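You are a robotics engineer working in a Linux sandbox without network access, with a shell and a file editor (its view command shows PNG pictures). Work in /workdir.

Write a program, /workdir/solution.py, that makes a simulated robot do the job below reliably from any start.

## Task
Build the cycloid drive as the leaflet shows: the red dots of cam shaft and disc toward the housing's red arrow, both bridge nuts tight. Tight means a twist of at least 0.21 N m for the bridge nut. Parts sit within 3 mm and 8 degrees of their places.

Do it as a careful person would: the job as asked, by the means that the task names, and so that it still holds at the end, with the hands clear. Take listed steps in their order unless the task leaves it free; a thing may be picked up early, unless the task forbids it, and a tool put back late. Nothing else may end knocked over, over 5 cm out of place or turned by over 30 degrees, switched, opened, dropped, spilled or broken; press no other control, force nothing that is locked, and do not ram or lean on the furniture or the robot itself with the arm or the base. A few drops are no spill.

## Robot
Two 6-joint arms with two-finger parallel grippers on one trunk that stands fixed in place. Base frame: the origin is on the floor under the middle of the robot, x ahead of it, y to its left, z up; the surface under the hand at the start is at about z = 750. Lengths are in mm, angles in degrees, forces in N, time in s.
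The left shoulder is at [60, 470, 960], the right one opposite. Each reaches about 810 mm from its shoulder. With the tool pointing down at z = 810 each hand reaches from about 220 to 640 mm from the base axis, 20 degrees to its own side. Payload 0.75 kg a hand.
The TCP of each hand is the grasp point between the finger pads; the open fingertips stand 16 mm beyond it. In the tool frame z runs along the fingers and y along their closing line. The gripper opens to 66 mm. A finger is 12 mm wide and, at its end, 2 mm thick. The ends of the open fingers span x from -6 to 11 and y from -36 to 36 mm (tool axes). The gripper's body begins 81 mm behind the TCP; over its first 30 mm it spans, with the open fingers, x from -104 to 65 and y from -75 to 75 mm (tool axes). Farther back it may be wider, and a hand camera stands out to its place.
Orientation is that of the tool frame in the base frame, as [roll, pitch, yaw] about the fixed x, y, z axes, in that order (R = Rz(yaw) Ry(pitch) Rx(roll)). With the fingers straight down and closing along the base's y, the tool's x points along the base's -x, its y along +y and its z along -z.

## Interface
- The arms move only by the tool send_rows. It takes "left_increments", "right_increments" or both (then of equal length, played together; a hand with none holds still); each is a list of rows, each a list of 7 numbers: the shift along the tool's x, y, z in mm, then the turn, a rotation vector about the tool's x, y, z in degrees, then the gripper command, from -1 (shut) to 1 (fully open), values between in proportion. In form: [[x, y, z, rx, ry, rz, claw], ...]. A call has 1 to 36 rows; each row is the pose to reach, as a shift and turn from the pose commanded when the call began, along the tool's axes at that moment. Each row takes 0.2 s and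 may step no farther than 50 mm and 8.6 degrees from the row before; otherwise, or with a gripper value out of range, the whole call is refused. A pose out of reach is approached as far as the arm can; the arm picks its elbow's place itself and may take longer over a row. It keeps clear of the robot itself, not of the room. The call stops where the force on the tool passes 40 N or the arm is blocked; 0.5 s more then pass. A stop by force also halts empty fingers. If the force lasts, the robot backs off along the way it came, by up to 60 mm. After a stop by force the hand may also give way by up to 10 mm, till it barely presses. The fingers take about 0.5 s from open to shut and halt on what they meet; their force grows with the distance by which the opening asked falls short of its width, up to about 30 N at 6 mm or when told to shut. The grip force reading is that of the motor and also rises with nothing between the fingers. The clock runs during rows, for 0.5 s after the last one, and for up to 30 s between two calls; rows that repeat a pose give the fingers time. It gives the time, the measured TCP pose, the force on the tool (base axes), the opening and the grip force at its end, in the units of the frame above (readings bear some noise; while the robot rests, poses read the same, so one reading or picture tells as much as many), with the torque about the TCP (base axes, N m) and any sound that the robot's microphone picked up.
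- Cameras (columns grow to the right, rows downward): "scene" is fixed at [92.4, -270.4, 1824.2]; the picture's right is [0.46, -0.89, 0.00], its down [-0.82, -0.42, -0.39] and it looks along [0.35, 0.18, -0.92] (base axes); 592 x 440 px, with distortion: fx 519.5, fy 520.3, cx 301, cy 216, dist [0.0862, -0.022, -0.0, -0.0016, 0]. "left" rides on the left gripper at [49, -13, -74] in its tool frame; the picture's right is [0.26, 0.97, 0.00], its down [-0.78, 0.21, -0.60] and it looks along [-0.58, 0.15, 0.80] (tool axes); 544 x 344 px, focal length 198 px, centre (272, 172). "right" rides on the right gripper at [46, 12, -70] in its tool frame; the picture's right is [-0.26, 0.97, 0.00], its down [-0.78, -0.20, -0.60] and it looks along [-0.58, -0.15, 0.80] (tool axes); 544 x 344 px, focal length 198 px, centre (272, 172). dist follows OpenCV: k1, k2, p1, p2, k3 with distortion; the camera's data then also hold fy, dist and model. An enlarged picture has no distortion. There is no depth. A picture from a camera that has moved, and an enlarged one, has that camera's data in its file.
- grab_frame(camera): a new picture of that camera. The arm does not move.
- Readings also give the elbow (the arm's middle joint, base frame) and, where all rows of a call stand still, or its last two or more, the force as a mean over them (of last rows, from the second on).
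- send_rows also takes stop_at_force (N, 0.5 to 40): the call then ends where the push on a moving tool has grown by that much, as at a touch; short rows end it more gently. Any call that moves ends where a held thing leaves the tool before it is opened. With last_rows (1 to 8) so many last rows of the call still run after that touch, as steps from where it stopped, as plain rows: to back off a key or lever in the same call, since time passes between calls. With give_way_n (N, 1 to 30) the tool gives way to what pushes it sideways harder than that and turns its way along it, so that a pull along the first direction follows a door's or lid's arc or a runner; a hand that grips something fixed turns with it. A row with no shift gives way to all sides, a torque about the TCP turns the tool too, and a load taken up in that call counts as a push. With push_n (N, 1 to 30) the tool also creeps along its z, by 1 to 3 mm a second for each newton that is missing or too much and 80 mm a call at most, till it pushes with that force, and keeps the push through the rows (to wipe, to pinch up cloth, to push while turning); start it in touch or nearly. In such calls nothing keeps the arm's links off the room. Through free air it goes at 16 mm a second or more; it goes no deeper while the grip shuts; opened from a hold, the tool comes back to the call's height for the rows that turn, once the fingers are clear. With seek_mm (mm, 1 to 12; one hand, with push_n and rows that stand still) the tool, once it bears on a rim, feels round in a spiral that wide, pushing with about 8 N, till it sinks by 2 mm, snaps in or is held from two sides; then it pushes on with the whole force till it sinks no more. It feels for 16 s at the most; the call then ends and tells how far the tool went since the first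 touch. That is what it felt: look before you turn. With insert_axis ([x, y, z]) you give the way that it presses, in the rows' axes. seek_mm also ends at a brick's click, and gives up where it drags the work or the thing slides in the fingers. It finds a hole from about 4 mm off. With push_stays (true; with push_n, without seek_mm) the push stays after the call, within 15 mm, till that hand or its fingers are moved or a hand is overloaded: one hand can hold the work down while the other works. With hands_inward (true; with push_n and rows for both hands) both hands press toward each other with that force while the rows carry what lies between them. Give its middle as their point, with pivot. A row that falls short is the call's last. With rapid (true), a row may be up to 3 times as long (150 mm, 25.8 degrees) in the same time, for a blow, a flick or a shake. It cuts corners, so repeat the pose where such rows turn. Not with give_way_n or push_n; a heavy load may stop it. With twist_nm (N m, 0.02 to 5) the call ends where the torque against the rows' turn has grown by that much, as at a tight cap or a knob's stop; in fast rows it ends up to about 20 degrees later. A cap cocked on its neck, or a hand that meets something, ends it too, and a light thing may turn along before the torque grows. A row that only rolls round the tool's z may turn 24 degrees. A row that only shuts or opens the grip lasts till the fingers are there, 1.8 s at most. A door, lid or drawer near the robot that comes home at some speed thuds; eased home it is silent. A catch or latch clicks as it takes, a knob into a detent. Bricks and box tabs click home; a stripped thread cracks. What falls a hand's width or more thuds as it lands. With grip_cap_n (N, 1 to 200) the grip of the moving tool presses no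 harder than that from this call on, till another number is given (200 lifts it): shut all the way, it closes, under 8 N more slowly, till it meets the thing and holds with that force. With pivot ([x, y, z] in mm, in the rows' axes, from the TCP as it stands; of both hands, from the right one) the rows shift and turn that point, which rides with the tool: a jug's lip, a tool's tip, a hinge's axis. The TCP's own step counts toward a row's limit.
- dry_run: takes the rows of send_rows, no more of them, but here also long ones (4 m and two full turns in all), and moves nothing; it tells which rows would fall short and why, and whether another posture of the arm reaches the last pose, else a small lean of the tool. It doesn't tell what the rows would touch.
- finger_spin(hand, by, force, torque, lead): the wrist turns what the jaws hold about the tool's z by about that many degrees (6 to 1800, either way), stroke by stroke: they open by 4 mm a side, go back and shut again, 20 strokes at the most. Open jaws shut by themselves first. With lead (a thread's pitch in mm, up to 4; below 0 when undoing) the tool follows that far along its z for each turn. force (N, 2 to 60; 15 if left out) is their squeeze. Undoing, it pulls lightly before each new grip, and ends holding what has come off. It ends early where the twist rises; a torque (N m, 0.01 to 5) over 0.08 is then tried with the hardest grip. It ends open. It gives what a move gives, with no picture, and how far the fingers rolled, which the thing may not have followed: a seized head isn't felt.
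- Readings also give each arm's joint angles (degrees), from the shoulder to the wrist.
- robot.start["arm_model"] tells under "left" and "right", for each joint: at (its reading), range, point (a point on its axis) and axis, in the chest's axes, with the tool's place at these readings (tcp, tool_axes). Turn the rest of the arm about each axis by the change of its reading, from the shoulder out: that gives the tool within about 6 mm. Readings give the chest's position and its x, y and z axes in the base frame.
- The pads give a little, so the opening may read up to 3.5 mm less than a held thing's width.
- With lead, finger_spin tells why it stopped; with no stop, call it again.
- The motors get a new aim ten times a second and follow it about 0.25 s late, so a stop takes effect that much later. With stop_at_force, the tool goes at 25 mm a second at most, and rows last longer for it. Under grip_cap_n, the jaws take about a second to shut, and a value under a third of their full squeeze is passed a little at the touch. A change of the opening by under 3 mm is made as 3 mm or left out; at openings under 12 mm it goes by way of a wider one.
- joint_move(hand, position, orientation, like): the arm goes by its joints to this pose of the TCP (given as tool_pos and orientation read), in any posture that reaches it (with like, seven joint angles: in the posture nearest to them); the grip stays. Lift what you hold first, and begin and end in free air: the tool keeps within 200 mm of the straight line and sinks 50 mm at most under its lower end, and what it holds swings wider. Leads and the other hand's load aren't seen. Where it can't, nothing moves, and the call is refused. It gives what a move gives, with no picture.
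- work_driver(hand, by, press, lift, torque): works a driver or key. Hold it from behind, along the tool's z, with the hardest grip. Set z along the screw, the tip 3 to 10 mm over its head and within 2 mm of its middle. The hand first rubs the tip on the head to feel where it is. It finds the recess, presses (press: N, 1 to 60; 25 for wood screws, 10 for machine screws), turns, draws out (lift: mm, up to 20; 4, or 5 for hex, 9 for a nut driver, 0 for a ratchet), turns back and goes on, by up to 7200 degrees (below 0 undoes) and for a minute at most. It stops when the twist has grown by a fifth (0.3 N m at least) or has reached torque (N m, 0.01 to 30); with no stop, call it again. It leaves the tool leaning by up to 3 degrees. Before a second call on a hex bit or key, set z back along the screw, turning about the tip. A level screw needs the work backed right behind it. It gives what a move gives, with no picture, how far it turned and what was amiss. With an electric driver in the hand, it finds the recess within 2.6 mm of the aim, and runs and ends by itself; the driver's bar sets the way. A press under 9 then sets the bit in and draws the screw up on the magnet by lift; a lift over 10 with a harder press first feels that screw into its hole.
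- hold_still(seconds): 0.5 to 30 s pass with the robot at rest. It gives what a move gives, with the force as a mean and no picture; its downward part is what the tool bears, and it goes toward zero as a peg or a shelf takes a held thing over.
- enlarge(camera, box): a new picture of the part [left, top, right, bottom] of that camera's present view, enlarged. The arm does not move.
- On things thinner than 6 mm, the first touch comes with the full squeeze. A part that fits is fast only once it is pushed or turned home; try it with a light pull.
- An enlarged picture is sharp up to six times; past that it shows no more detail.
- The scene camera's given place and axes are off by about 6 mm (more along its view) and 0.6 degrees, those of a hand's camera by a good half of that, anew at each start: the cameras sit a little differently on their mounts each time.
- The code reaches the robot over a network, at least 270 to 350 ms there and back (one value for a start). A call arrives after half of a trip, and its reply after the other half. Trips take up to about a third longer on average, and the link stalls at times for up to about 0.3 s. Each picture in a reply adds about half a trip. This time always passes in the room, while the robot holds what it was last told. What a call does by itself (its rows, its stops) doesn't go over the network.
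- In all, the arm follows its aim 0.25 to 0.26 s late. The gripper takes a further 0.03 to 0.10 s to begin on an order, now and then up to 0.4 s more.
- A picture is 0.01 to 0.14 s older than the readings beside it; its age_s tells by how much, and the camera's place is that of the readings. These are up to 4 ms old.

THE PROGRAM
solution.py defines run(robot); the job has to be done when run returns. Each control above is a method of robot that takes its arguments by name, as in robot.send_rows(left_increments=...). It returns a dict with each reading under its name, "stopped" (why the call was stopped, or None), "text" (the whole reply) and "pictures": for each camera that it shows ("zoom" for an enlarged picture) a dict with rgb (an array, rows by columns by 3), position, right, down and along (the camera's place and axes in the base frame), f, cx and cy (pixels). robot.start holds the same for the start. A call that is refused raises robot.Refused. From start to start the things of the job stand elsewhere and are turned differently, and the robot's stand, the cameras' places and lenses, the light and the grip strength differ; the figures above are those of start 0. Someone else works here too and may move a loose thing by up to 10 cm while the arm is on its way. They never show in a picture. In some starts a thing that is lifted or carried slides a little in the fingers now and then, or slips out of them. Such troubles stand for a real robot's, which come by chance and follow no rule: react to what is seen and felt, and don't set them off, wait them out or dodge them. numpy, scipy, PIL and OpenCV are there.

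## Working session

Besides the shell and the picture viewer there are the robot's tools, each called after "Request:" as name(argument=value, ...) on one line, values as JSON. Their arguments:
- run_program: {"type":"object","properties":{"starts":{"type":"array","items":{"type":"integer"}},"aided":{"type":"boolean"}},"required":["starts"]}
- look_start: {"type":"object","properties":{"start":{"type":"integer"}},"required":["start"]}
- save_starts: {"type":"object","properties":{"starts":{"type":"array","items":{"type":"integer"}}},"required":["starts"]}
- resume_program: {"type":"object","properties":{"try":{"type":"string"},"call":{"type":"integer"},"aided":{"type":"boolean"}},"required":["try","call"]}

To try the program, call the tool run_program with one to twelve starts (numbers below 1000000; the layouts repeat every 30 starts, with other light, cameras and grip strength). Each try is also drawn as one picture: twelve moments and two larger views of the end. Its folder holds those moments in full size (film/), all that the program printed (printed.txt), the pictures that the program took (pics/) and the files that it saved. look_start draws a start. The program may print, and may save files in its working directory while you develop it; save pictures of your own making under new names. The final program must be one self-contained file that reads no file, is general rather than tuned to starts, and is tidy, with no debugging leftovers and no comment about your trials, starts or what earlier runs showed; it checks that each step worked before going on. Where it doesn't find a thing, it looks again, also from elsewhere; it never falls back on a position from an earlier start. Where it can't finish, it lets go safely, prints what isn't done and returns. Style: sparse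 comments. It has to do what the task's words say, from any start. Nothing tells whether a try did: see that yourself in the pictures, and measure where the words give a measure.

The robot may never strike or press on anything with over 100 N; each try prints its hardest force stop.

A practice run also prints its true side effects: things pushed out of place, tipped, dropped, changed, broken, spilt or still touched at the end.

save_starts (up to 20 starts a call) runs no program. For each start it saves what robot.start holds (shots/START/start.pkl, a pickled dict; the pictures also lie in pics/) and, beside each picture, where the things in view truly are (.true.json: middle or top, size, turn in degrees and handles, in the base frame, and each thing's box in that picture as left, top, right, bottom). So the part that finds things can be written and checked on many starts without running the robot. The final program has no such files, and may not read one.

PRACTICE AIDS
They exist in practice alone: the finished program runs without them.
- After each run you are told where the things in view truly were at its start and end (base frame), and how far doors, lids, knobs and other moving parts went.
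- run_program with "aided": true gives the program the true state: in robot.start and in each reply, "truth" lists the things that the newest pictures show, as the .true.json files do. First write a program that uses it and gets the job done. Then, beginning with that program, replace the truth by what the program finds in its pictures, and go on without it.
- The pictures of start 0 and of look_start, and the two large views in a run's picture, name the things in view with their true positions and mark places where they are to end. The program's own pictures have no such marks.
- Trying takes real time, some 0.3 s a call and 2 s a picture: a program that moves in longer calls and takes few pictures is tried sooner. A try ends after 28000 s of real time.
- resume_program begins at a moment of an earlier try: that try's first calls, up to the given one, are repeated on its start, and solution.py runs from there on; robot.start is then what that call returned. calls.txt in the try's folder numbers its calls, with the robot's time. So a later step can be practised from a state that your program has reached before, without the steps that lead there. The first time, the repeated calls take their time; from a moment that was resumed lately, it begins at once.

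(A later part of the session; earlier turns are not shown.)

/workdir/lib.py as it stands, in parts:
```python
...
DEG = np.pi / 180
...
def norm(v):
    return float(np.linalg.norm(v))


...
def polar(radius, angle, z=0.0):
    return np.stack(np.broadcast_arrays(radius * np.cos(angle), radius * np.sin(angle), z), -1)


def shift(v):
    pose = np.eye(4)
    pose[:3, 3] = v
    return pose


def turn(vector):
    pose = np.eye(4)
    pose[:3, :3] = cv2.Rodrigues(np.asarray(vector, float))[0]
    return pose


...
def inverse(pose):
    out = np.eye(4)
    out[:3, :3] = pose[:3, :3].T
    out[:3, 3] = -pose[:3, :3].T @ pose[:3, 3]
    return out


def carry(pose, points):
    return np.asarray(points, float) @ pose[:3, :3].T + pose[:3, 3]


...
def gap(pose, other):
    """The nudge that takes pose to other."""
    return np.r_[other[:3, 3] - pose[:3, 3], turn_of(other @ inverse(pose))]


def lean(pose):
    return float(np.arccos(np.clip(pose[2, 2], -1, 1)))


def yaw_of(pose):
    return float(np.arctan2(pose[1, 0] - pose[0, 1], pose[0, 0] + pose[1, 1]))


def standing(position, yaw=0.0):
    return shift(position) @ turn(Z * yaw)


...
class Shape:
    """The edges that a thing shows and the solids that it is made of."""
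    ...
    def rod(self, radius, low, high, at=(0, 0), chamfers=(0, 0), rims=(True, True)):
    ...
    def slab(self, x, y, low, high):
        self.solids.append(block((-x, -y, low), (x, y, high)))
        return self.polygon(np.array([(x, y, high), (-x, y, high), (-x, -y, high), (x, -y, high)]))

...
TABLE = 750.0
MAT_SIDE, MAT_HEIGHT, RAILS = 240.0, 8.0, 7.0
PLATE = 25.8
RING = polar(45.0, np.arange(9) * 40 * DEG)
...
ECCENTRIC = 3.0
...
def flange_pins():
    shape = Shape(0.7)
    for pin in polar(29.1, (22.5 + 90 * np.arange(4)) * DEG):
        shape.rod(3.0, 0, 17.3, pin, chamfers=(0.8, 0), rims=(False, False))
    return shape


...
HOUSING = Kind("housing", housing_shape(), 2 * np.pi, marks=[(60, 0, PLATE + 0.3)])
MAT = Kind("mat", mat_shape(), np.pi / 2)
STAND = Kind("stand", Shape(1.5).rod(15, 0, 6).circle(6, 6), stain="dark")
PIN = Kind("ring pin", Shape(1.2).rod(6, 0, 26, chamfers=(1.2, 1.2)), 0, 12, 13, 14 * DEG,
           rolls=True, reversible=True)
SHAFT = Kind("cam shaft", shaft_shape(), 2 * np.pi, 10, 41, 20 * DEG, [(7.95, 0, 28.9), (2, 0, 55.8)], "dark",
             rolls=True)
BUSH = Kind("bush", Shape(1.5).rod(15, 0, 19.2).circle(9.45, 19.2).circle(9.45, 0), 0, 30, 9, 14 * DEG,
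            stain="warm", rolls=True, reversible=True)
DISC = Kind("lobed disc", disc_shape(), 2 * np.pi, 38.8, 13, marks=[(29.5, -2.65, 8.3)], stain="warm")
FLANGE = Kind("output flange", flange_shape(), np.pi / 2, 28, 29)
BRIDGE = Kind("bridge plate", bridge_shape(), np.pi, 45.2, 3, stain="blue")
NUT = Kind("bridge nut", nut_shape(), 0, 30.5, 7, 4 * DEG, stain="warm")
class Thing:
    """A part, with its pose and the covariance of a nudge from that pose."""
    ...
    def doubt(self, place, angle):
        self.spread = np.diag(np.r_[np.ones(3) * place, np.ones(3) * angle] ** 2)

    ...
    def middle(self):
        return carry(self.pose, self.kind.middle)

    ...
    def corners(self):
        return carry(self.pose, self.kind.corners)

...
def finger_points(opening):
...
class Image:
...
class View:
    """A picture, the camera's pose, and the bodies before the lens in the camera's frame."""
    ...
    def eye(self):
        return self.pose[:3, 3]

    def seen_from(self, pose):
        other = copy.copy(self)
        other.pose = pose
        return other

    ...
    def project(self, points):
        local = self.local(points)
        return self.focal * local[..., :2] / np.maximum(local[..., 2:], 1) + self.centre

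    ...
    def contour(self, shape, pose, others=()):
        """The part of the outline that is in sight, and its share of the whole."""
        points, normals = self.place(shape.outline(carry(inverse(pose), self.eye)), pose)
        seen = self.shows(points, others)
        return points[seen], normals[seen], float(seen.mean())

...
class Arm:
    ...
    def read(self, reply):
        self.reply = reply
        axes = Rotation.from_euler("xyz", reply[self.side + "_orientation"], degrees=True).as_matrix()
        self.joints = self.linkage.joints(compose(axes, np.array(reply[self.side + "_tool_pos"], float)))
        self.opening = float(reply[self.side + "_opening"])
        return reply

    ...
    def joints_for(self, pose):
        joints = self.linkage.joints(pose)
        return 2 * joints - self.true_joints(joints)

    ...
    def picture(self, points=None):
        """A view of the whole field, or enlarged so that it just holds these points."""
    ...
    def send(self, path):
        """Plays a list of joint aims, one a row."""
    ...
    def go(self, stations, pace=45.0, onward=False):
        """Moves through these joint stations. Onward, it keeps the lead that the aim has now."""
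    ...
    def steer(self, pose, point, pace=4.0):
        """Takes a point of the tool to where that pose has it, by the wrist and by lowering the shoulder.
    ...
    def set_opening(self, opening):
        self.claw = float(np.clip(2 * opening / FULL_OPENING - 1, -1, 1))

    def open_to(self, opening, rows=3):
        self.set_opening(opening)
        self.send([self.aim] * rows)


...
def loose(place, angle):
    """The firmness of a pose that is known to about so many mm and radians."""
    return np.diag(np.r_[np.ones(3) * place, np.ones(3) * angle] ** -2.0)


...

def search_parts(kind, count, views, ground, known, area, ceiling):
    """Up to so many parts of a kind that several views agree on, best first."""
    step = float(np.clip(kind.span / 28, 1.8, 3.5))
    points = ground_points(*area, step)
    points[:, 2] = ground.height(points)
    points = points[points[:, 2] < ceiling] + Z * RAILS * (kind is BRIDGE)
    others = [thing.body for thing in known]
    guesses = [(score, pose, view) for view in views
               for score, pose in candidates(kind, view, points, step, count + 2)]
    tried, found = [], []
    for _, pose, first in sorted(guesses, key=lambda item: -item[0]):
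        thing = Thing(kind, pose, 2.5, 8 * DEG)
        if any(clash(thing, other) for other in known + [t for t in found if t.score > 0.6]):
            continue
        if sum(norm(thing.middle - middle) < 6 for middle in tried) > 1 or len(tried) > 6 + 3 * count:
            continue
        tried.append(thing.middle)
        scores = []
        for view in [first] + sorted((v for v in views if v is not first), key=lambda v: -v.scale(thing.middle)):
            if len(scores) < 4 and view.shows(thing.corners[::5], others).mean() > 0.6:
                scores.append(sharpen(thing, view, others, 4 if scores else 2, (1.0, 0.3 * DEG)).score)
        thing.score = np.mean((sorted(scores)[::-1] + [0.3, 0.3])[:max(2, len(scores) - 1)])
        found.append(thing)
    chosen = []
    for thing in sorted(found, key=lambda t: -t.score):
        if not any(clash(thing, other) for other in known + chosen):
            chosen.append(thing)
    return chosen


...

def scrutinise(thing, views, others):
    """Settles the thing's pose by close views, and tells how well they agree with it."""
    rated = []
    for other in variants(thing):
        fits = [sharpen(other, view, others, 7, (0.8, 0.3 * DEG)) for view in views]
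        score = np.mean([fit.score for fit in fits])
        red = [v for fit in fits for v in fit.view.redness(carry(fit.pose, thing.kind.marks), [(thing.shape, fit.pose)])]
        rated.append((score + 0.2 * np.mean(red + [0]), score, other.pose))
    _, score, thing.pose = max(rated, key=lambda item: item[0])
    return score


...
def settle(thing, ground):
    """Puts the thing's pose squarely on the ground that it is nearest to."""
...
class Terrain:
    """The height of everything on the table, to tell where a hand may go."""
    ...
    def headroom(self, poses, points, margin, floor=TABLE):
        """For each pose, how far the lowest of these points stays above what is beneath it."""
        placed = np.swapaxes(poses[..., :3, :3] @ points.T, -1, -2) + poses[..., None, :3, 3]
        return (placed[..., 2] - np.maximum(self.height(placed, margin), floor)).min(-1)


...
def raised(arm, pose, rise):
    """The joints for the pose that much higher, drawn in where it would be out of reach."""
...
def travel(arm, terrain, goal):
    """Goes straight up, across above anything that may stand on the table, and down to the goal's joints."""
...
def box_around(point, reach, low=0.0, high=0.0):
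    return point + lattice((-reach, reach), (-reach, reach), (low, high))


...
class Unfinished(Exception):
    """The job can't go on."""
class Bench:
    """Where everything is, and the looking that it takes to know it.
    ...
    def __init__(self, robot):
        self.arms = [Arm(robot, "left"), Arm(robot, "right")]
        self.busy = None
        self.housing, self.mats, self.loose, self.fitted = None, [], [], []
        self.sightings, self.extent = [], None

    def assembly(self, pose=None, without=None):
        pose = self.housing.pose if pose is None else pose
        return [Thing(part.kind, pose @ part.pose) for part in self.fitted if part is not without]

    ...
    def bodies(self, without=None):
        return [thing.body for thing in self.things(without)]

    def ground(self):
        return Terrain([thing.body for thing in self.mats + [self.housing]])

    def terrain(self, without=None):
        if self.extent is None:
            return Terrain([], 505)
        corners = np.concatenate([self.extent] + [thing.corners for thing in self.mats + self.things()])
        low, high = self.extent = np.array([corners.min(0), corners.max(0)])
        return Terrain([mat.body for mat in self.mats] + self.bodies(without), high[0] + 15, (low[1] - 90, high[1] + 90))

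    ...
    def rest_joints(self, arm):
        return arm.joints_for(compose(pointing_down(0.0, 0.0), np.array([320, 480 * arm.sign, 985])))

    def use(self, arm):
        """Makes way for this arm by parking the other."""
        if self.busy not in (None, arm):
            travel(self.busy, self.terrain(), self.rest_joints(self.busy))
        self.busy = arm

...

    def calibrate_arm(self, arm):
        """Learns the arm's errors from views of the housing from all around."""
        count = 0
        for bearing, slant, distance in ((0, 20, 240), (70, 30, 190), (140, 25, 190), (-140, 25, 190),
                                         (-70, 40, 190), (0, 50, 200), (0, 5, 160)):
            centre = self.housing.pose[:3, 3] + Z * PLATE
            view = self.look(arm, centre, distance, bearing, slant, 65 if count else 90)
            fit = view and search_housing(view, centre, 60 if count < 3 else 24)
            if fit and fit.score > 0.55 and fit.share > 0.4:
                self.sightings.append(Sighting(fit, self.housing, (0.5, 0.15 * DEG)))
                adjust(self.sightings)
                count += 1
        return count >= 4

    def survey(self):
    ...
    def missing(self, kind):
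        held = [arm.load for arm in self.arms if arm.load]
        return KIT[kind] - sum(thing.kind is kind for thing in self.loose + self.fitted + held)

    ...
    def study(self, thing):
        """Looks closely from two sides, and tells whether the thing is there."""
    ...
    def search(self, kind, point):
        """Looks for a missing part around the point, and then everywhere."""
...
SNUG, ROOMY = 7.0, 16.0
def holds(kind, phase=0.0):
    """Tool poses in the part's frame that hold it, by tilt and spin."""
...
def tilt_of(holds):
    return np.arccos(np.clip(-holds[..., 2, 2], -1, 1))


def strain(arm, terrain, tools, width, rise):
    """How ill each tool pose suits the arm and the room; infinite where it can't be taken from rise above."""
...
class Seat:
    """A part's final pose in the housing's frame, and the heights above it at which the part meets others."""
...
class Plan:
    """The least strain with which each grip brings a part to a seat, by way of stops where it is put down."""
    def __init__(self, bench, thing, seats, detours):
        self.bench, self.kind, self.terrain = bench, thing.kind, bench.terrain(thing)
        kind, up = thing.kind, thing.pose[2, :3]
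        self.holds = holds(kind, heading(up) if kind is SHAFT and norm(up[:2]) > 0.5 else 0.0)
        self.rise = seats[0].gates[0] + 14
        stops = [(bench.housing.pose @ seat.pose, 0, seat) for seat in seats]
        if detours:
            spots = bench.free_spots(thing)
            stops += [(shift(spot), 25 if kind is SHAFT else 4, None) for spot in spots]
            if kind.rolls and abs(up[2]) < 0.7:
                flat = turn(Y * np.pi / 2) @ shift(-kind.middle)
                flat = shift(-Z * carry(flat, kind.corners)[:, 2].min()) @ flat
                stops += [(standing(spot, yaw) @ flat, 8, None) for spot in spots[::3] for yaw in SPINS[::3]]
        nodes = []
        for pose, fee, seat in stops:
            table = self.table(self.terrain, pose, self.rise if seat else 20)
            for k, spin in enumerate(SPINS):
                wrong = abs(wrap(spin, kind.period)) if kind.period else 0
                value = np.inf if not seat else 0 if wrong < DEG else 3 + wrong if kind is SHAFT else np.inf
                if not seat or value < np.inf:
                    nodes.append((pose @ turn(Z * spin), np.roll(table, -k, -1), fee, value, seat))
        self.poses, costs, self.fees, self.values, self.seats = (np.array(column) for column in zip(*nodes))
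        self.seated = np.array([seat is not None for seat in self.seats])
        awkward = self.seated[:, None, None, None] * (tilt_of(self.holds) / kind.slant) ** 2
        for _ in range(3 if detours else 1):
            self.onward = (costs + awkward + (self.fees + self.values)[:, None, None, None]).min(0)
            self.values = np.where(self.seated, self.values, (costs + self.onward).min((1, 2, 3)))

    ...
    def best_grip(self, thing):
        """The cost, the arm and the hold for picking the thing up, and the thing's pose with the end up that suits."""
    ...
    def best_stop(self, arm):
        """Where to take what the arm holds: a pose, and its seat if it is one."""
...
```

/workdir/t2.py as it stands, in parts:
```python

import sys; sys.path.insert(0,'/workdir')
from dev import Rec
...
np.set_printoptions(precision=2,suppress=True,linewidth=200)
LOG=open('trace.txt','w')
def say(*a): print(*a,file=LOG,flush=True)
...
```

```bash
cd /workdir && cat > src/80_job.py <<'EOF'


# ---------------------------------------------------------------- handling parts

STUD = 45.35
RETRIES = np.r_[np.zeros((2, 3)), polar(1.0, np.arange(6) * 120 * DEG + np.repeat([0, 60 * DEG], 3))]


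class Slipped(Exception):
    """The part is no longer held as it was."""


class Fitter:
    def __init__(self, robot):
        self.robot, self.bench = robot, Bench(robot)
        self.last_seen = {}

    def descend(self, arm, pose, point, rises):
        """Lowers a point of the tool to these heights above where the pose has it."""
        arm.go([raised(arm, pose, rises[0])], 12)
        for rise in rises[1:]:
            miss = arm.steer(shift(Z * rise) @ pose, point)
        return miss

    def grip(self, arm, thing, hold):
        """Shuts the fingers on the thing where a last look shows it. Gives its pose, or None."""
        bench, kind = self.bench, thing.kind
        bench.use(arm)
        tool, pad = thing.pose @ hold, carry(inverse(hold), Z * kind.level)
        roomy = bench.terrain(thing).headroom(tool, finger_points(kind.width + ROOMY), 3) > 0.3
        arm.set_opening(kind.width + (ROOMY if roomy else SNUG))
        over = thing.corners[:, 2].max() - carry(tool, finger_points(kind.width))[:, 2].min()
        travel(arm, bench.terrain(), raised(arm, tool, over + 20))
        seen = Thing(kind, thing.pose, np.array([4, 4, 1.5]), np.array([1.5, 1.5, 3]) * DEG)
        fit = sharpen(seen, arm.picture(box_around(thing.middle, kind.span / 2 + 9)), bench.bodies(thing), 9)
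        if fit.score < 0.42 or norm(seen.middle - thing.middle) > 9:
            return None
        tool = seen.pose @ hold
        miss = self.descend(arm, tool, pad, (max(over + 3, 14), 6, 1))
        if norm(miss) > 1.0:
            arm.steer(tool, pad)
        arm.open_to(0)
        if not kind.width - 4.5 < arm.opening < kind.width + 2.5:
            self.release(arm, kind.width + ROOMY)
            return None
        return seen.pose

    def release(self, arm, opening):
        arm.open_to(opening)
        arm.load = None
        arm.go([raised(arm, arm.tool, 15), raised(arm, arm.tool, 42)], (8, 20))

    def pick(self, arm, thing, hold):
        pose = self.grip(arm, thing, hold)
        self.bench.loose.remove(thing)
        self.last_seen[thing.kind] = thing.middle
        if pose is not None:
            arm.load = Thing(thing.kind, inverse(arm.tool) @ pose)
            arm.load.pose = shift(-Y * carry(arm.load.pose, Z * thing.kind.level)) @ arm.load.pose
            if thing.kind is BRIDGE:
                self.bench.rails.append((Shape().slab(32, 60, -RAILS, 0), thing.pose))

    def inspect(self, arm):
        """Measures how the part lies between the fingers."""
        load, kind = arm.load, arm.load.kind
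        if arm.opening < kind.width - 4.5:
            raise Slipped
        view = arm.picture(carry(arm.tool, box_around(load.middle, min(kind.span / 2, 45) + 2, -12, 12))).seen_from(arm.mount)
        for reach, pitches in ((4, (0,)), (10, (0, -10, 10, -20, 20))):
            load.doubt(np.array([reach / 2, 0.4, reach / 2]), np.array([1.5, reach, 2]) * DEG)
            if sharpen(load, view, (), reach, turns=np.outer(pitches, Y * DEG), least=0.48).score > 0.48:
                return
        raise Slipped

    def sight_housing(self, arm, reach=60, without=None):
        """The housing's pose as the arm's camera sees it from where it is."""
        bench = self.bench
        view = arm.picture(box_around(bench.housing.pose[:3, 3] + Z * PLATE, reach))
        others = [part.body for part in bench.assembly(without=without)]
        if arm.load:
            others.append((arm.load.shape, arm.tool @ arm.load.pose))
        seen = Thing(HOUSING, bench.housing.pose, np.array([3, 3, 0.8]), np.array([0.3, 0.3, 1.5]) * DEG)
        if sharpen(seen, view, others, 7, least=0.5).score <= 0.5:
            raise Unfinished("the housing is not where it was")
        bench.housing.pose = standing([*seen.pose[:2, 3], TABLE], yaw_of(seen.pose))
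        return seen.pose

    def set_down(self, arm, pose):
        bench, load = self.bench, arm.load
        thing = Thing(load.kind, pose)
        settle(thing, bench.ground())
        travel(arm, bench.terrain(), raised(arm, thing.pose @ inverse(load.pose), 25))
        self.inspect(arm)
        self.descend(arm, thing.pose @ inverse(load.pose), load.pose[:3, 3], (12, 4, 0, -2.5))
        thing.pose = arm.tool @ load.pose
        self.release(arm, load.kind.width + 22)
        settle(thing, bench.ground())
        bench.loose.append(thing)

    def height(self, arm, target):
        return (arm.tool @ arm.load.pose)[2, 3] - target[2, 3]

    def enter(self, arm, target, gate, depth):
        """Brings the held part through a gate above the target. Tells whether it went in."""
        tool, foot = target @ inverse(arm.load.pose), arm.load.pose[:3, 3]
        miss = self.descend(arm, tool, foot, (gate + 13, gate + 7, gate + 4))
        for rise in (3.3, 2.6, 2.0):
            if norm(miss[:2]) > 0.3:
                miss = arm.steer(shift(Z * (gate + rise)) @ tool, foot)
        arm.steer(shift(Z * (gate - depth - 2)) @ tool, foot, 2.0)
        if self.height(arm, target) > gate - depth:
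            self.wiggle(arm)
        return self.height(arm, target) < gate - depth

    def wiggle(self, arm):
        """Circles the fingertips a little, pressing a little more."""
        angle = np.arange(1, 25) * np.pi / 4
        size = np.sin(angle / 6) * DEG
        circle = np.zeros((24, 6))
        circle[:, 1] = np.minimum(angle, 6) * 0.04 * DEG
        circle[:, 3], circle[:, 4], circle[:, 5] = 0.8 * size * np.cos(angle), 0.8 * size * np.sin(angle), 2 * size * np.sin(angle / 2)
        arm.send(list(arm.aim + circle))

    def insert(self, arm, pose, seat):
        """Takes the held part down into its seat, where it is to have this pose in the housing's frame."""
        bench, load = self.bench, arm.load
        for offset in RETRIES:
            tool = bench.housing.pose @ pose @ inverse(load.pose)
            over = 25 - min(0, bench.terrain().headroom(tool, load.corners, 6))
            travel(arm, bench.terrain(), raised(arm, tool, max(over, seat.gates[0] + 25)))
            self.inspect(arm)
            target = self.sight_housing(arm, 60 if load.kind.radius < 20 else 90) @ shift(offset) @ pose
            tool = target @ inverse(load.pose)
            if strain(arm, bench.terrain(), tool[None], load.kind.width, seat.gates[0] + 14)[0] == np.inf:
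                return None
            if all(self.enter(arm, target, gate, 2.5) for gate in seat.gates):
                rises = np.arange(self.height(arm, target), 0, -6)[:0:-1][::-1]
                arm.go([raised(arm, tool, rise) for rise in [*rises, -2]], 3, onward=True)
                return target
        raise Unfinished(f"the {load.kind.name} does not go in")

    def measure(self, arm, part, housing=None):
        """Corrects a fitted part's pose by a look from where the arm is, and tells whether it is there."""
        bench = self.bench
        housing = self.sight_housing(arm, 70) if housing is None else housing
        seen = Thing(part.kind, housing @ part.pose, 1.5, np.array([2, 2, 6]) * DEG)
        others = [(HOUSING.shape, housing)] + [other.body for other in bench.assembly(housing, part)]
        fit = sharpen(seen, arm.picture(box_around(seen.middle, part.kind.span / 2 + 5)), others, 3)
        part.pose = inverse(housing) @ seen.pose
        return fit.score > 0.42

    def choose(self, kind, seats):
        """Picks up the part of this kind that is easiest to bring to a seat, and gives the plan for it."""
        bench = self.bench
        if bench.missing(kind):
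            bench.search(kind, self.last_seen.get(kind, bench.housing.middle))
        things = [thing for thing in bench.loose if thing.kind is kind]
        if kind is not PIN:
            for thing in things:
                if not bench.study(thing):
                    bench.loose.remove(thing)
                    self.last_seen[kind] = thing.middle
                    return None
        for detours in (False, True):
            plan = Plan(bench, min(things, key=lambda thing: abs(thing.pose[2, 2])), seats, detours)
            cost, arm, hold, pose, thing = min(((*plan.best_grip(t), t) for t in things), key=lambda item: item[0])
            if cost < 7:
                break
        if cost == np.inf:
            raise Unfinished(f"no grip suits a {kind.name}")
        thing.pose = pose
        self.pick(arm, thing, hold)
        return plan

    def install(self, kind, seats):
        """Brings a part of this kind to one of the seats, and gives that seat."""
        bench, plan = self.bench, None
        for _ in range(12):
            try:
                if not bench.busy.load:
                    plan = self.choose(kind, seats)
                arm = bench.busy
                if not arm.load:
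                    continue
                pose, seat = plan.best_stop(arm)
                if pose is None:
                    raise Unfinished(f"the {kind.name} can't be put anywhere")
                if seat is None:
                    self.set_down(arm, pose)
                    continue
                part = Thing(kind, inverse(plan.housing) @ pose)
                target = self.insert(arm, part.pose, seat)
                if target is None:
                    continue
                if kind is NUT:
                    return seat
                self.release(arm, kind.width + SNUG + 2)
                bench.fitted.append(part)
                there = self.measure(arm, part, target @ inverse(part.pose) if kind is PIN else None)
                if there and norm(part.pose[:3, 3] - seat.pose[:3, 3]) < 2.5 and lean(part.pose) < 6 * DEG:
                    return seat
                bench.fitted.remove(part)
                self.last_seen[kind] = target[:3, 3]
            except (Stopped, Slipped):
                arm = bench.busy
                if arm.load and arm.opening < kind.width - 4.5:
                    self.last_seen[kind], arm.load = arm.tool[:3, 3], None
        raise Unfinished(f"a {kind.name} could not be fitted")

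    def twist(self, part, angle):
        """Turns a fitted part about its axis, as far toward that angle as one grip allows."""
        bench, options = self.bench, []
        thing = Thing(part.kind, bench.housing.pose @ part.pose)
        bench.fitted.remove(part)
        turns = np.array([turn(Z * spin) for spin in np.linspace(0, angle, int(abs(angle) / (10 * DEG)) + 2)])
        grips, terrain = holds(part.kind), bench.terrain()
        for arm in bench.arms:
            cost = strain(arm, terrain, thing.pose @ turns[:, None, None] @ grips, part.kind.width, 30)
            cost = np.maximum.accumulate(cost) + (tilt_of(grips) / part.kind.slant) ** 2 + (arm is not bench.busy)
            cost = (cost + np.linspace(12, 0, len(turns))[:, None, None])[1:]
            last, *hold = np.unravel_index(cost.argmin(), cost.shape)
            options.append((cost.min(), arm, grips[tuple(hold)], turns[1:last + 2]))
        cost, arm, hold, turns = min(options, key=lambda item: item[0])
        try:
            bench.loose.append(thing)
            pose = self.grip(arm, thing, hold) if cost < np.inf else None
            if pose is not None:
                arm.go(arm.joints_for(pose @ turns @ inverse(pose) @ arm.tool), 12, onward=True)
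                part.pose = part.pose @ turns[-1]
                self.release(arm, part.kind.width + SNUG + 2)
        finally:
            bench.loose.remove(thing)
            bench.fitted.append(part)
        self.measure(arm, part)

    def point_shaft(self):
        shaft = next(part for part in self.bench.fitted if part.kind is SHAFT)
        for _ in range(6):
            if abs(yaw_of(shaft.pose)) < 3 * DEG:
                return
            self.twist(shaft, -yaw_of(shaft.pose))
        raise Unfinished("the cam's dot does not point to the arrow")

    def fit_pins(self):
        seats = [Seat(hole - 8 * Z, 0, (8,)) for hole in RING]
        while seats:
            seats.remove(self.install(PIN, seats))

    def fit_shaft(self):
        self.install(SHAFT, [Seat(-8.9 * Z, 0, (8.9,))])
        self.point_shaft()

    def fit_bush(self):
        self.install(BUSH, [Seat(ECCENTRIC * X, 0, (46.7, 19.8))])

    def fit_disc(self):
        self.install(DISC, [Seat(ECCENTRIC * X, 0, (19.2,))])

    def fit_flange(self):
        self.install(FLANGE, [Seat(2.7 * Z, 0, (26.7,))])

    def fit_bridge(self):
        self.install(BRIDGE, [Seat(26.3 * Z, 0, (STUD - 26.3,))])
EOF
python3 - <<'EOF'
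s=open('/workdir/src/60_bench.py').read()
s=s.replace("self.sightings, self.extent = [], None","self.sightings, self.rails, self.extent = [], [], None")
s=s.replace("""        return Terrain([mat.body for mat in self.mats] + self.bodies(without), high[0] + 15, (low[1] - 90, high[1] + 90))""","""        bodies = [mat.body for mat in self.mats] + self.rails + self.bodies(without)
        return Terrain(bodies, high[0] + 15, (low[1] - 90, high[1] + 90))""")
open('/workdir/src/60_bench.py','w').write(s)
s=open('/workdir/src/70_plan.py').read()
s=s.replace("""        self.rise = seats[0].gates[0] + 14
""","""        self.rise, self.housing = seats[0].gates[0] + 14, bench.housing.pose
""").replace("stops = [(bench.housing.pose @","stops = [(self.housing @")
open('/workdir/src/70_plan.py','w').write(s)
EOF
cat > trace.py <<'EOF'

# ======== development harness ========
import sys, os, pickle, time, traceback
sys.path.insert(0,'/workdir')
np.set_printoptions(precision=2,suppress=True,linewidth=220)
LOG=open('trace.txt','w'); NOW=[0.0,0]; NK=[0]; TRUTH=[None]; KEEP=[False]
U=np.r_[1,1,1,DEG,DEG,DEG]
def say(*a): print(f'{NOW[0]:6.0f} #{NOW[1]}',*a,file=LOG,flush=True)
class Rec2:
    def __init__(s,robot): s._r=robot; s.start=robot.start; s.Refused=robot.Refused
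    def __getattr__(s,name):
        def f(**kw):
            NOW[1]+=1
            r=getattr(s._r,name)(**kw); NOW[0]=r.get('time_s',NOW[0])
            if r.get('stopped'): say('STOPPED',name,r['stopped'],'|',r['text'][:300].replace('\n',' '))
            return r
        return f
def keep(view,items,name):
    im=np.clip(255*(view.rgb/230.)**.7,0,255).astype(np.uint8)
    for sh,T,oth in items:
        P,_,_=view.contour(sh,T,oth)
        for u in view.project(P): cv2.circle(im,tuple(int(round(a*16)) for a in u),8,(0,255,0),-1,cv2.LINE_AA,4)
    cv2.imwrite(f'k{NK[0]:03d}_{name}.jpg',im[...,::-1]); NK[0]+=1
_sharpen=sharpen
def sharpen(thing,view,others=(),*a,**k):
    was=thing.pose; f=_sharpen(thing,view,others,*a,**k); who=sys._getframe(1).f_code.co_name
    if who not in('search_parts','scrutinise','survey','<listcomp>'):
        say(f'  see {who} {thing.kind.name} k{NK[0]} sc {f.score:.2f} sh {f.share:.2f} d',gap(was,thing.pose)/U); keep(view,[(thing.shape,f.pose,others)],who)
    return f
_scr=scrutinise
def scrutinise(thing,views,others):
    was=thing.pose; s=_scr(thing,views,others); say(f'  study {thing.kind.name} k{NK[0]} n{len(views)} sc {s:.2f}',thing.middle,'lean',round(lean(thing.pose)/DEG,1),'d',gap(was,thing.pose)/U)
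    for v in views: keep(v,[(thing.shape,_sharpen(Thing(thing.kind,thing.pose,1.5,.2*DEG),v,others).pose,others)],'study')
    return s
_af=align_flange
def align_flange(fl,views,others):
    t=_af(fl,views,others); say('  flange yaw',round(yaw_of(fl.pose)/DEG,1),f'k{NK[0]}',np.round(t[::6]),t.max().round())
    for v in views:
        p=_sharpen(Thing(FLANGE,fl.pose,2,.2*DEG),v,others).pose; keep(v,[(flange_pins(),p,[(Shape().rod(36,17.3,22.3),p)])],'flange')
def wrapm(cls,name,fmt):
    f=getattr(cls,name)
    def g(*a,**k):
        try: r=f(*a,**k)
        except Exception as e: say(' ',name,'raised',repr(e)); raise
        say(' ',name,*fmt(r,*a,**k)); return r
    setattr(cls,name,g)
def st(a): return f"F{np.array(a.reply[a.side+'_ft_force']).round()} op{a.opening}"
def off(a,target):
    p=inverse(target)@a.tool@a.load.pose; return np.r_[(a.tool@a.load.pose)[:3,3]-target[:3,3],lean(p)/DEG,yaw_of(p)/DEG]
wrapm(Arm,'steer',lambda r,a,*x,**k:(r,st(a)))
wrapm(Fitter,'enter',lambda r,s,a,t,g,d:(r,g,off(a,t)))
wrapm(Fitter,'wiggle',lambda r,s,a:(st(a),))
wrapm(Fitter,'insert',lambda r,s,a,p,seat:(None if r is None else off(a,r),st(a)))
wrapm(Fitter,'grip',lambda r,s,a,t,h:(a.side,t.kind.name,t.middle.round(),'lean',round(lean(t.pose)/DEG),'tilt',round(float(tilt_of(h))/DEG),None if r is None else gap(a.tool,r@h)/U,st(a)))
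wrapm(Fitter,'inspect',lambda r,s,a:(carry(a.load.pose,Z*a.load.kind.level),a.load.pose[:3,2]))
wrapm(Fitter,'set_down',lambda r,s,a,p:(p[:3,3],round(lean(p)/DEG)))
wrapm(Fitter,'measure',lambda r,s,a,p,h=None:(r,p.kind.name,p.pose[:3,3]-Z*PLATE,'lean',round(lean(p.pose)/DEG,1),'yaw',round(yaw_of(p.pose)/DEG,1)))
wrapm(Fitter,'twist',lambda r,s,p,an:(round(an/DEG),))
wrapm(Fitter,'install',lambda r,s,k,seats:('DONE',k.name,f'cpu {time.process_time():.0f}'))
wrapm(Bench,'sweep',lambda r,*a:(len(r),'views'))
wrapm(Bench,'search',lambda r,s,k,p:(k.name,p))
wrapm(Bench,'calibrate_arm',lambda r,s,a:(a.side,r,len(s.sightings),a.errors[:6]/DEG))
wrapm(Bench,'collect',lambda r,s,k,*a:(k.name,[(*t.middle.round().astype(int).tolist(),round(lean(t.pose)/DEG),round(float(getattr(t,'score',0)),2)) for t in s.loose if t.kind is k]))
KINDS={k.name:k for k in (HOUSING,MAT,STAND,PIN,SHAFT,BUSH,DISC,FLANGE,BRIDGE,NUT)}
def dump(f,name):
    b=f.bench; P=lambda L:[(t.kind.name,t.pose) for t in L]
    pickle.dump(dict(call=NOW[1],housing=b.housing.pose,mats=P(b.mats),loose=P(b.loose),fitted=P(b.fitted),extent=b.extent,busy=b.busy.side,rails=[p for _,p in b.rails],
        arms={a.side:dict(errors=a.errors,aim=a.aim,ways=a.ways,claw=a.claw,given_mount=a.given_mount,joints=a.joints,load=a.load and (a.load.kind.name,a.load.pose),wide=(a.wide.focal,a.wide.centre)) for a in b.arms}),open(f'state_{name}.pkl','wb'))
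    say('STATE',name)
def restore(b,path):
    d=pickle.load(open(path,'rb')); T=lambda L:[Thing(KINDS[n],p) for n,p in L]
    b.housing=Thing(HOUSING,d['housing']); b.mats=T(d['mats']); b.loose=T(d['loose']); b.fitted=T(d['fitted']); b.extent=d['extent']; b.rails=[(Shape().slab(32,60,-RAILS,0),p) for p in d['rails']]
    for a in b.arms:
        e=dict(d['arms'][a.side]); w=e.pop('wide'); a.wide=View(Image(np.zeros((344,544,3),np.uint8)),*w,np.eye(4)); a.__dict__.update(e); a.load=a.load and Thing(KINDS[a.load[0]],a.load[1])
        if a.side==d['busy']: b.busy=a
    return d
EOF
cat > t4.py <<'EOF'
def run(robot):
    f=Fitter(Rec2(robot))
    try:
        f.bench.survey(); dump(f,'survey')
        for name in ('pins','shaft','bush','disc','flange','bridge'):
            getattr(f,'fit_'+name)(); dump(f,name)
        a=f.bench.busy; travel(a,f.bench.terrain(),f.bench.rest_joints(a))
    except Exception:
        say(traceback.format_exc()); print('FAILED',traceback.format_exc()[-200:])
EOF
cat > build.py <<'EOF'
import glob,sys
s=''.join(open(f).read() for f in sorted(glob.glob('/workdir/src/*.py')))
open('/workdir/lib.py','w').write(s)
if sys.argv[1:]!=['-']:
    open('/workdir/solution.py','w').write(s+''.join(open(f).read() for f in sys.argv[1:]))
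EOF
python3 build.py trace.py t4.py; python3 -c "
import os; os.chdir('/tmp'); exec(open('/workdir/solution.py').read())"
```

```text
(no output)
```

Request:
run_program(starts=[4,18], aided=true)

```text
start 4: the program ran to its end; ended at 1551 s after 806 calls; force stops 0; side effects: none; picture: runs/013_start4/film.png
truly, at the start (base frame, mm): drive housing middle [380.0, -1.0, 786.0], turned -7.0 degrees; ring pin middle [462.0, 283.0, 771.0], turned -141.0 degrees; ring pin middle [425.0, 185.0, 771.0], turned -103.0 degrees; ring pin middle [494.0, 251.0, 771.0], turned 171.0 degrees; ring pin middle [335.0, 212.0, 771.0], turned 171.0 degrees; ring pin middle [425.0, 239.0, 771.0], turned -81.0 degrees; ring pin middle [423.0, 368.0, 763.0], turned 114.0 degrees; ring pin middle [342.0, 304.0, 771.0], turned -105.0 degrees; ring pin middle [551.0, 354.0, 771.0], turned -37.0 degrees; ring pin middle [501.0, 219.0, 771.0], turned -144.0 degrees; cam shaft middle [426.0, 124.0, 786.0], turned 25.0 degrees; bronze bush middle [571.0, 108.0, 764.0], turned -8.0 degrees; lobed disc middle [319.0, -276.0, 766.0], turned -178.0 degrees; output flange middle [406.0, -425.0, 779.0], turned -136.0 degrees; bridge plate middle [517.0, -351.0, 770.0], turned -94.0 degrees; bridge nut middle [394.0, 293.0, 765.0], turned -167.0 degrees
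truly, at the end (base frame, mm): drive housing middle [380.0, -1.0, 786.0], turned -7.0 degrees; ring pin middle [375.0, -45.0, 781.0], turned -163.0 degrees; ring pin middle [424.0, -13.0, 781.0], turned 116.0 degrees; ring pin middle [344.0, 27.0, 781.0], turned 89.0 degrees; ring pin middle [370.0, 43.0, 781.0], turned 164.0 degrees; ring pin middle [335.0, -3.0, 781.0], turned -102.0 degrees; ring pin middle [348.0, -31.0, 781.0], turned 62.0 degrees; ring pin middle [401.0, 40.0, 781.0], turned -126.0 degrees; ring pin middle [405.0, -38.0, 781.0], turned -27.0 degrees; ring pin middle [422.0, 17.0, 781.0], turned -166.0 degrees; cam shaft middle [380.0, -3.0, 796.0], turned -5.0 degrees; lobed disc middle [381.0, -3.0, 786.0], turned -7.0 degrees; output flange middle [380.0, 0.0, 799.0], turned -96.0 degrees; bridge plate middle [592.0, -280.0, 770.0], turned -87.0 degrees; bridge nut middle [394.0, 293.0, 765.0], turned -167.0 degrees; bridge nut middle [465.0, 370.0, 759.0], turned -4.0 degrees
FAILED  try: r=f(*a,**k)
           ~^^^^^^^^
  File "solution.py", line 1742, in install
    raise Unfinished(f"a {kind.name} could not be fitted")
<run_path>.Unfinished: a bridge plate could not be fitted

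start 18: the program ran to its end; ended at 1747 s after 881 calls; force stops 5, the hardest at 40 N; side effects: none; picture: runs/013_start18/film.png
truly, at the start (base frame, mm): drive housing middle [408.0, -87.0, 786.0], turned 15.0 degrees; ring pin middle [320.0, 309.0, 771.0], turned -179.0 degrees; ring pin middle [483.0, 165.0, 771.0], turned 117.0 degrees; ring pin middle [431.0, 254.0, 771.0], turned 119.0 degrees; ring pin middle [408.0, 168.0, 771.0], turned -140.0 degrees; ring pin middle [442.0, 323.0, 763.0], turned -66.0 degrees; ring pin middle [310.0, 240.0, 771.0], turned 149.0 degrees; ring pin middle [353.0, 305.0, 771.0], turned -106.0 degrees; ring pin middle [429.0, 289.0, 771.0], turned 43.0 degrees; ring pin middle [273.0, 236.0, 763.0], turned 127.0 degrees; cam shaft middle [324.0, 73.0, 786.0], turned -149.0 degrees; bronze bush middle [387.0, 124.0, 768.0], turned -74.0 degrees; lobed disc middle [300.0, -320.0, 768.0], turned 103.0 degrees; output flange middle [371.0, -453.0, 779.0], turned 35.0 degrees; bridge plate middle [457.0, -362.0, 770.0], turned -85.0 degrees; bridge nut middle [481.0, 294.0, 765.0], turned 82.0 degrees
truly, at the end (base frame, mm): drive housing middle [408.0, -87.0, 786.0], turned 15.0 degrees; ring pin middle [420.0, -131.0, 781.0], turned 140.0 degrees; ring pin middle [382.0, -51.0, 781.0], turned 86.0 degrees; ring pin middle [364.0, -76.0, 781.0], turned 88.0 degrees; ring pin middle [411.0, -42.0, 781.0], turned 175.0 degrees; ring pin middle [367.0, -106.0, 781.0], turned -171.0 degrees; ring pin middle [453.0, -83.0, 781.0], turned 104.0 degrees; ring pin middle [445.0, -113.0, 781.0], turned -149.0 degrees; ring pin middle [439.0, -55.0, 781.0], turned 29.0 degrees; ring pin middle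 [390.0, -128.0, 781.0], turned 94.0 degrees; cam shaft middle [409.0, -90.0, 796.0], turned 3.0 degrees; bronze bush middle [408.0, -90.0, 786.0], turned -97.0 degrees; lobed disc middle [408.0, -90.0, 786.0], turned 15.0 degrees; output flange middle [409.0, -87.0, 799.0], turned 105.0 degrees; bridge plate middle [537.0, -281.0, 770.0], turned -85.0 degrees; bridge nut middle [481.0, 294.0, 765.0], turned 82.0 degrees
FAILED  try: r=f(*a,**k)
           ~^^^^^^^^
  File "solution.py", line 1742, in install
    raise Unfinished(f"a {kind.name} could not be fitted")
<run_path>.Unfinished: a bridge plate could not be fitted
```

```bash
cd /workdir && sed -n 1,62p runs/013_start18/trace.txt | cut -c1-250; grep -n "STATE\|DONE" runs/013_start18/trace.txt | tr '\n' ';' | cut -c1-900
```

```text
    73 #36   calibrate_arm right True 10 [-0.    0.09 -0.94  3.04 -1.99  2.05]
   106 #51   calibrate_arm left True 17 [ 0.39  0.03 -0.19  0.23 -2.12  0.34]
   253 #144   sweep 46 views
   253 #144   collect bridge plate [(468, -359, 770, 0, 0.92)]
   253 #144   collect lobed disc [(310, -317, 768, 0, 0.85)]
   253 #144   collect output flange [(382, -450, 779, 0, 0.85)]
   253 #144   collect bridge nut [(487, 299, 766, 0, 0.9), (506, 231, 766, 0, 0.84)]
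   253 #144   collect bush [(396, 126, 768, 0, 0.9)]
   253 #144   collect stand [(355, 116, 761, 0, 0.85)]
   253 #144   collect cam shaft [(334, 71, 786, 0, 0.72)]
   288 #149   study ring pin k0 n2 sc 0.75 [360.15 306.9  770.7 ] lean 0.0 d [-0.19 -0.3   1.44  0.34  0.47 -0.35]
   288 #149   collect ring pin [(491, 169, 771, 0, 0.76), (416, 171, 771, 0, 0.74), (317, 241, 771, 0, 0.7), (438, 257, 771, 0, 0.7), (449, 326, 763, 0, 0.69), (280, 238, 763, 0, 0.69), (436, 292, 771, 0, 0.68), (326, 311, 763, 0, 0.63), (360, 307, 7
   288 #149 STATE survey
   293 #151   see grip ring pin k2 sc 0.72 sh 1.00 d [-1.08 -0.06 -0.69  0.83  1.52 -0.  ]
   298 #153   steer [-0.94  1.31 -0.03] F[-1.  1.  3.] op28.1
   299 #154   steer [ 0.05 -0.28 -0.6 ] F[-1.  1.  4.] op28.1
   301 #155   grip left ring pin [438. 257. 771.] lean 0 tilt 14 [-0.16 -0.07 -1.5  -0.43 -0.37  0.37] F[-5.  2.  2.] op10.5
   306 #157   see inspect ring pin k3 sc 0.86 sh 0.57 d [-1.48  0.08 -0.08 -0.13 -1.71  0.05]
   306 #157   inspect [ 2.46  0.05 16.61] [-0.2   0.   -0.98]
   306 #158   see sight_housing housing k4 sc 0.87 sh 0.47 d [-0.87 -0.47  0.    0.06  0.19 -0.06]
   310 #160   steer [-1.8   1.25 -2.93] F[-1.  2.  2.] op10.5
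   312 #161   steer [ 1.6  -1.04  1.05] F[-6. 10.  1.] op10.5
   313 #162   steer [-0.29 -0.7   2.04] F[-1.  2.  2.] op10.5
   314 #163   steer [-0.23  0.2   1.43] F[-1.  2.  2.] op10.5
   316 #164   steer [0.31 0.68 1.22] F[-0.  1.  0.] op10.5
   318 #165   steer [-0.7   0.71 -2.39] F[-2.  4.  1.] op10.5
   323 #166   wiggle F[ 2. -4.  0.] op10.5
   323 #166   enter True 8 [ 0.25  0.45  0.57  0.57 -0.16]
   325 #167   insert [-0.13  0.62  0.83  0.05  0.  ] F[ 12. -20.  -4.] op10.5
   329 #170   see measure ring pin k5 sc 0.85 sh 0.74 d [ 0.04 -0.08 -0.17 -0.27  0.06 -0.  ]
   329 #170   measure True ring pin [-22.41 -38.95  -8.17] lean 0.3 yaw 45.0
   329 #170   install DONE ring pin cpu 34
   334 #172   see grip ring pin k6 sc 0.71 sh 1.00 d [-1.4  -0.27 -0.25  0.66  0.92 -0.  ]
   338 #174   steer [0.09 2.21 0.4 ] F[-5.  3.  1.] op27.7
   340 #175   steer [-1.35  1.15 -2.42] F[-2.  1.  2.] op27.7
   341 #176   steer [ 0.71 -1.24  0.94] F[-4.  2.  2.] op27.7
   343 #177   grip left ring pin [491. 169. 771.] lean 0 tilt 14 [ 0.25 -1.82  1.55 -1.01 -0.6  -0.31] F[-4.  4.  2.] op10.5
   348 #179   see inspect ring pin k7 sc 0.88 sh 0.48 d [-1.15  0.04  0.68 -0.06 -0.99  0.02]
   348 #179   inspect [ 0.68  0.02 14.68] [-0.21  0.01 -0.98]
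   348 #180   see sight_housing housing k8 sc 0.83 sh 0.33 d [ 0.02  0.11  0.11 -0.02  0.08  0.02]
   352 #182   steer [-1.33  1.71 -1.53] F[-4.  7.  2.] op10.5
   353 #183   steer [-0.33  0.46 -2.19] F[ 1. -1.  2.] op10.5
   355 #184   steer [-0.75  0.69 -1.01] F[ 0. -1.  3.] op10.5
   356 #185   steer [ 1.   -1.83  2.3 ] F[-7. 10.  1.] op10.5
   358 #186   steer [-1.5   0.99  1.27] F[ 1. -2.  2.] op10.5
   360 #187   steer [-0.14  0.09 -3.28] F[ 0. -1.  3.] op10.5
   365 #188   wiggle F[-6.  9.  2.] op10.5
   365 #188   enter True 8 [-0.59  1.25  0.8   1.11 -0.03]
   367 #189   insert [-1.03  0.87  0.69  0.23 -0.07] F[ 10. -14.  -2.] op10.5
   371 #192   see measure ring pin k9 sc 0.84 sh 0.74 d [ 0.43 -0.27 -0.27 -0.18 -0.12 -0.  ]
   371 #192   measure True ring pin [-41.91 -15.05  -8.27] lean 0.2 yaw 45.0
   371 #192   install DONE ring pin cpu 35
   376 #194   see grip ring pin k10 sc 0.69 sh 1.00 d [-0.97  0.11 -0.45  1.01  1.62  0.  ]
   381 #196   steer [-0.92  0.79 -0.52] F[-3.  2.  3.] op27.7
   382 #197   steer [-1.79  1.84 -1.88] F[-2.  1.  3.] op27.7
   384 #198   steer [ 0.3  -1.5   1.29] F[-2.  2.  2.] op27.7
   385 #199   grip left ring pin [416. 171. 771.] lean 0 tilt 14 [ 0.89 -1.26  1.92 -0.96 -0.96 -0.22] F[-5.  3.  2.] op10.5
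   390 #201   see inspect ring pin k11 sc 0.88 sh 0.48 d [-1.25  0.06 -0.1  -0.07 -1.89  0.02]
   390 #201   inspect [ 0.26  0.05 13.59] [-0.19 -0.   -0.98]
   390 #202   see sight_housing housing k12 sc 0.88 sh 0.31 d [ 0.13  0.23 -0.16 -0.09  0.08 -0.05]
   394 #204   steer [-1.15  1.03 -2.48] F[-2.  2.  2.] op10.5
   396 #205   steer [-0.57  1.52 -1.27] F[-1.  2.  3.] op10.5
13:   288 #149 STATE survey;32:   329 #170   install DONE ring pin cpu 34;52:   371 #192   install DONE ring pin cpu 35;72:   413 #214   install DONE ring pin cpu 36;96:   461 #239   install DONE ring pin cpu 37;127:   540 #277   install DONE ring pin cpu 40;162:   626 #320   install DONE ring pin cpu 42;191:   702 #356   install DONE ring pin cpu 44;220:   776 #393   install DONE ring pin cpu 46;247:   847 #428   install DONE ring pin cpu 47;248:   847 #428 STATE pins;270:   910 #457   install DONE cam shaft cpu 48;271:   910 #457 STATE shaft;304:  1036 #524   install DONE bush cpu 51;305:  1036 #524 STATE bush;327:  1096 #552   install DONE lobed disc cpu 53;328:  1096 #552 STATE disc;352:  1153 #583   install DONE output flange cpu 56;353:  1153 #583 STATE flange;
```

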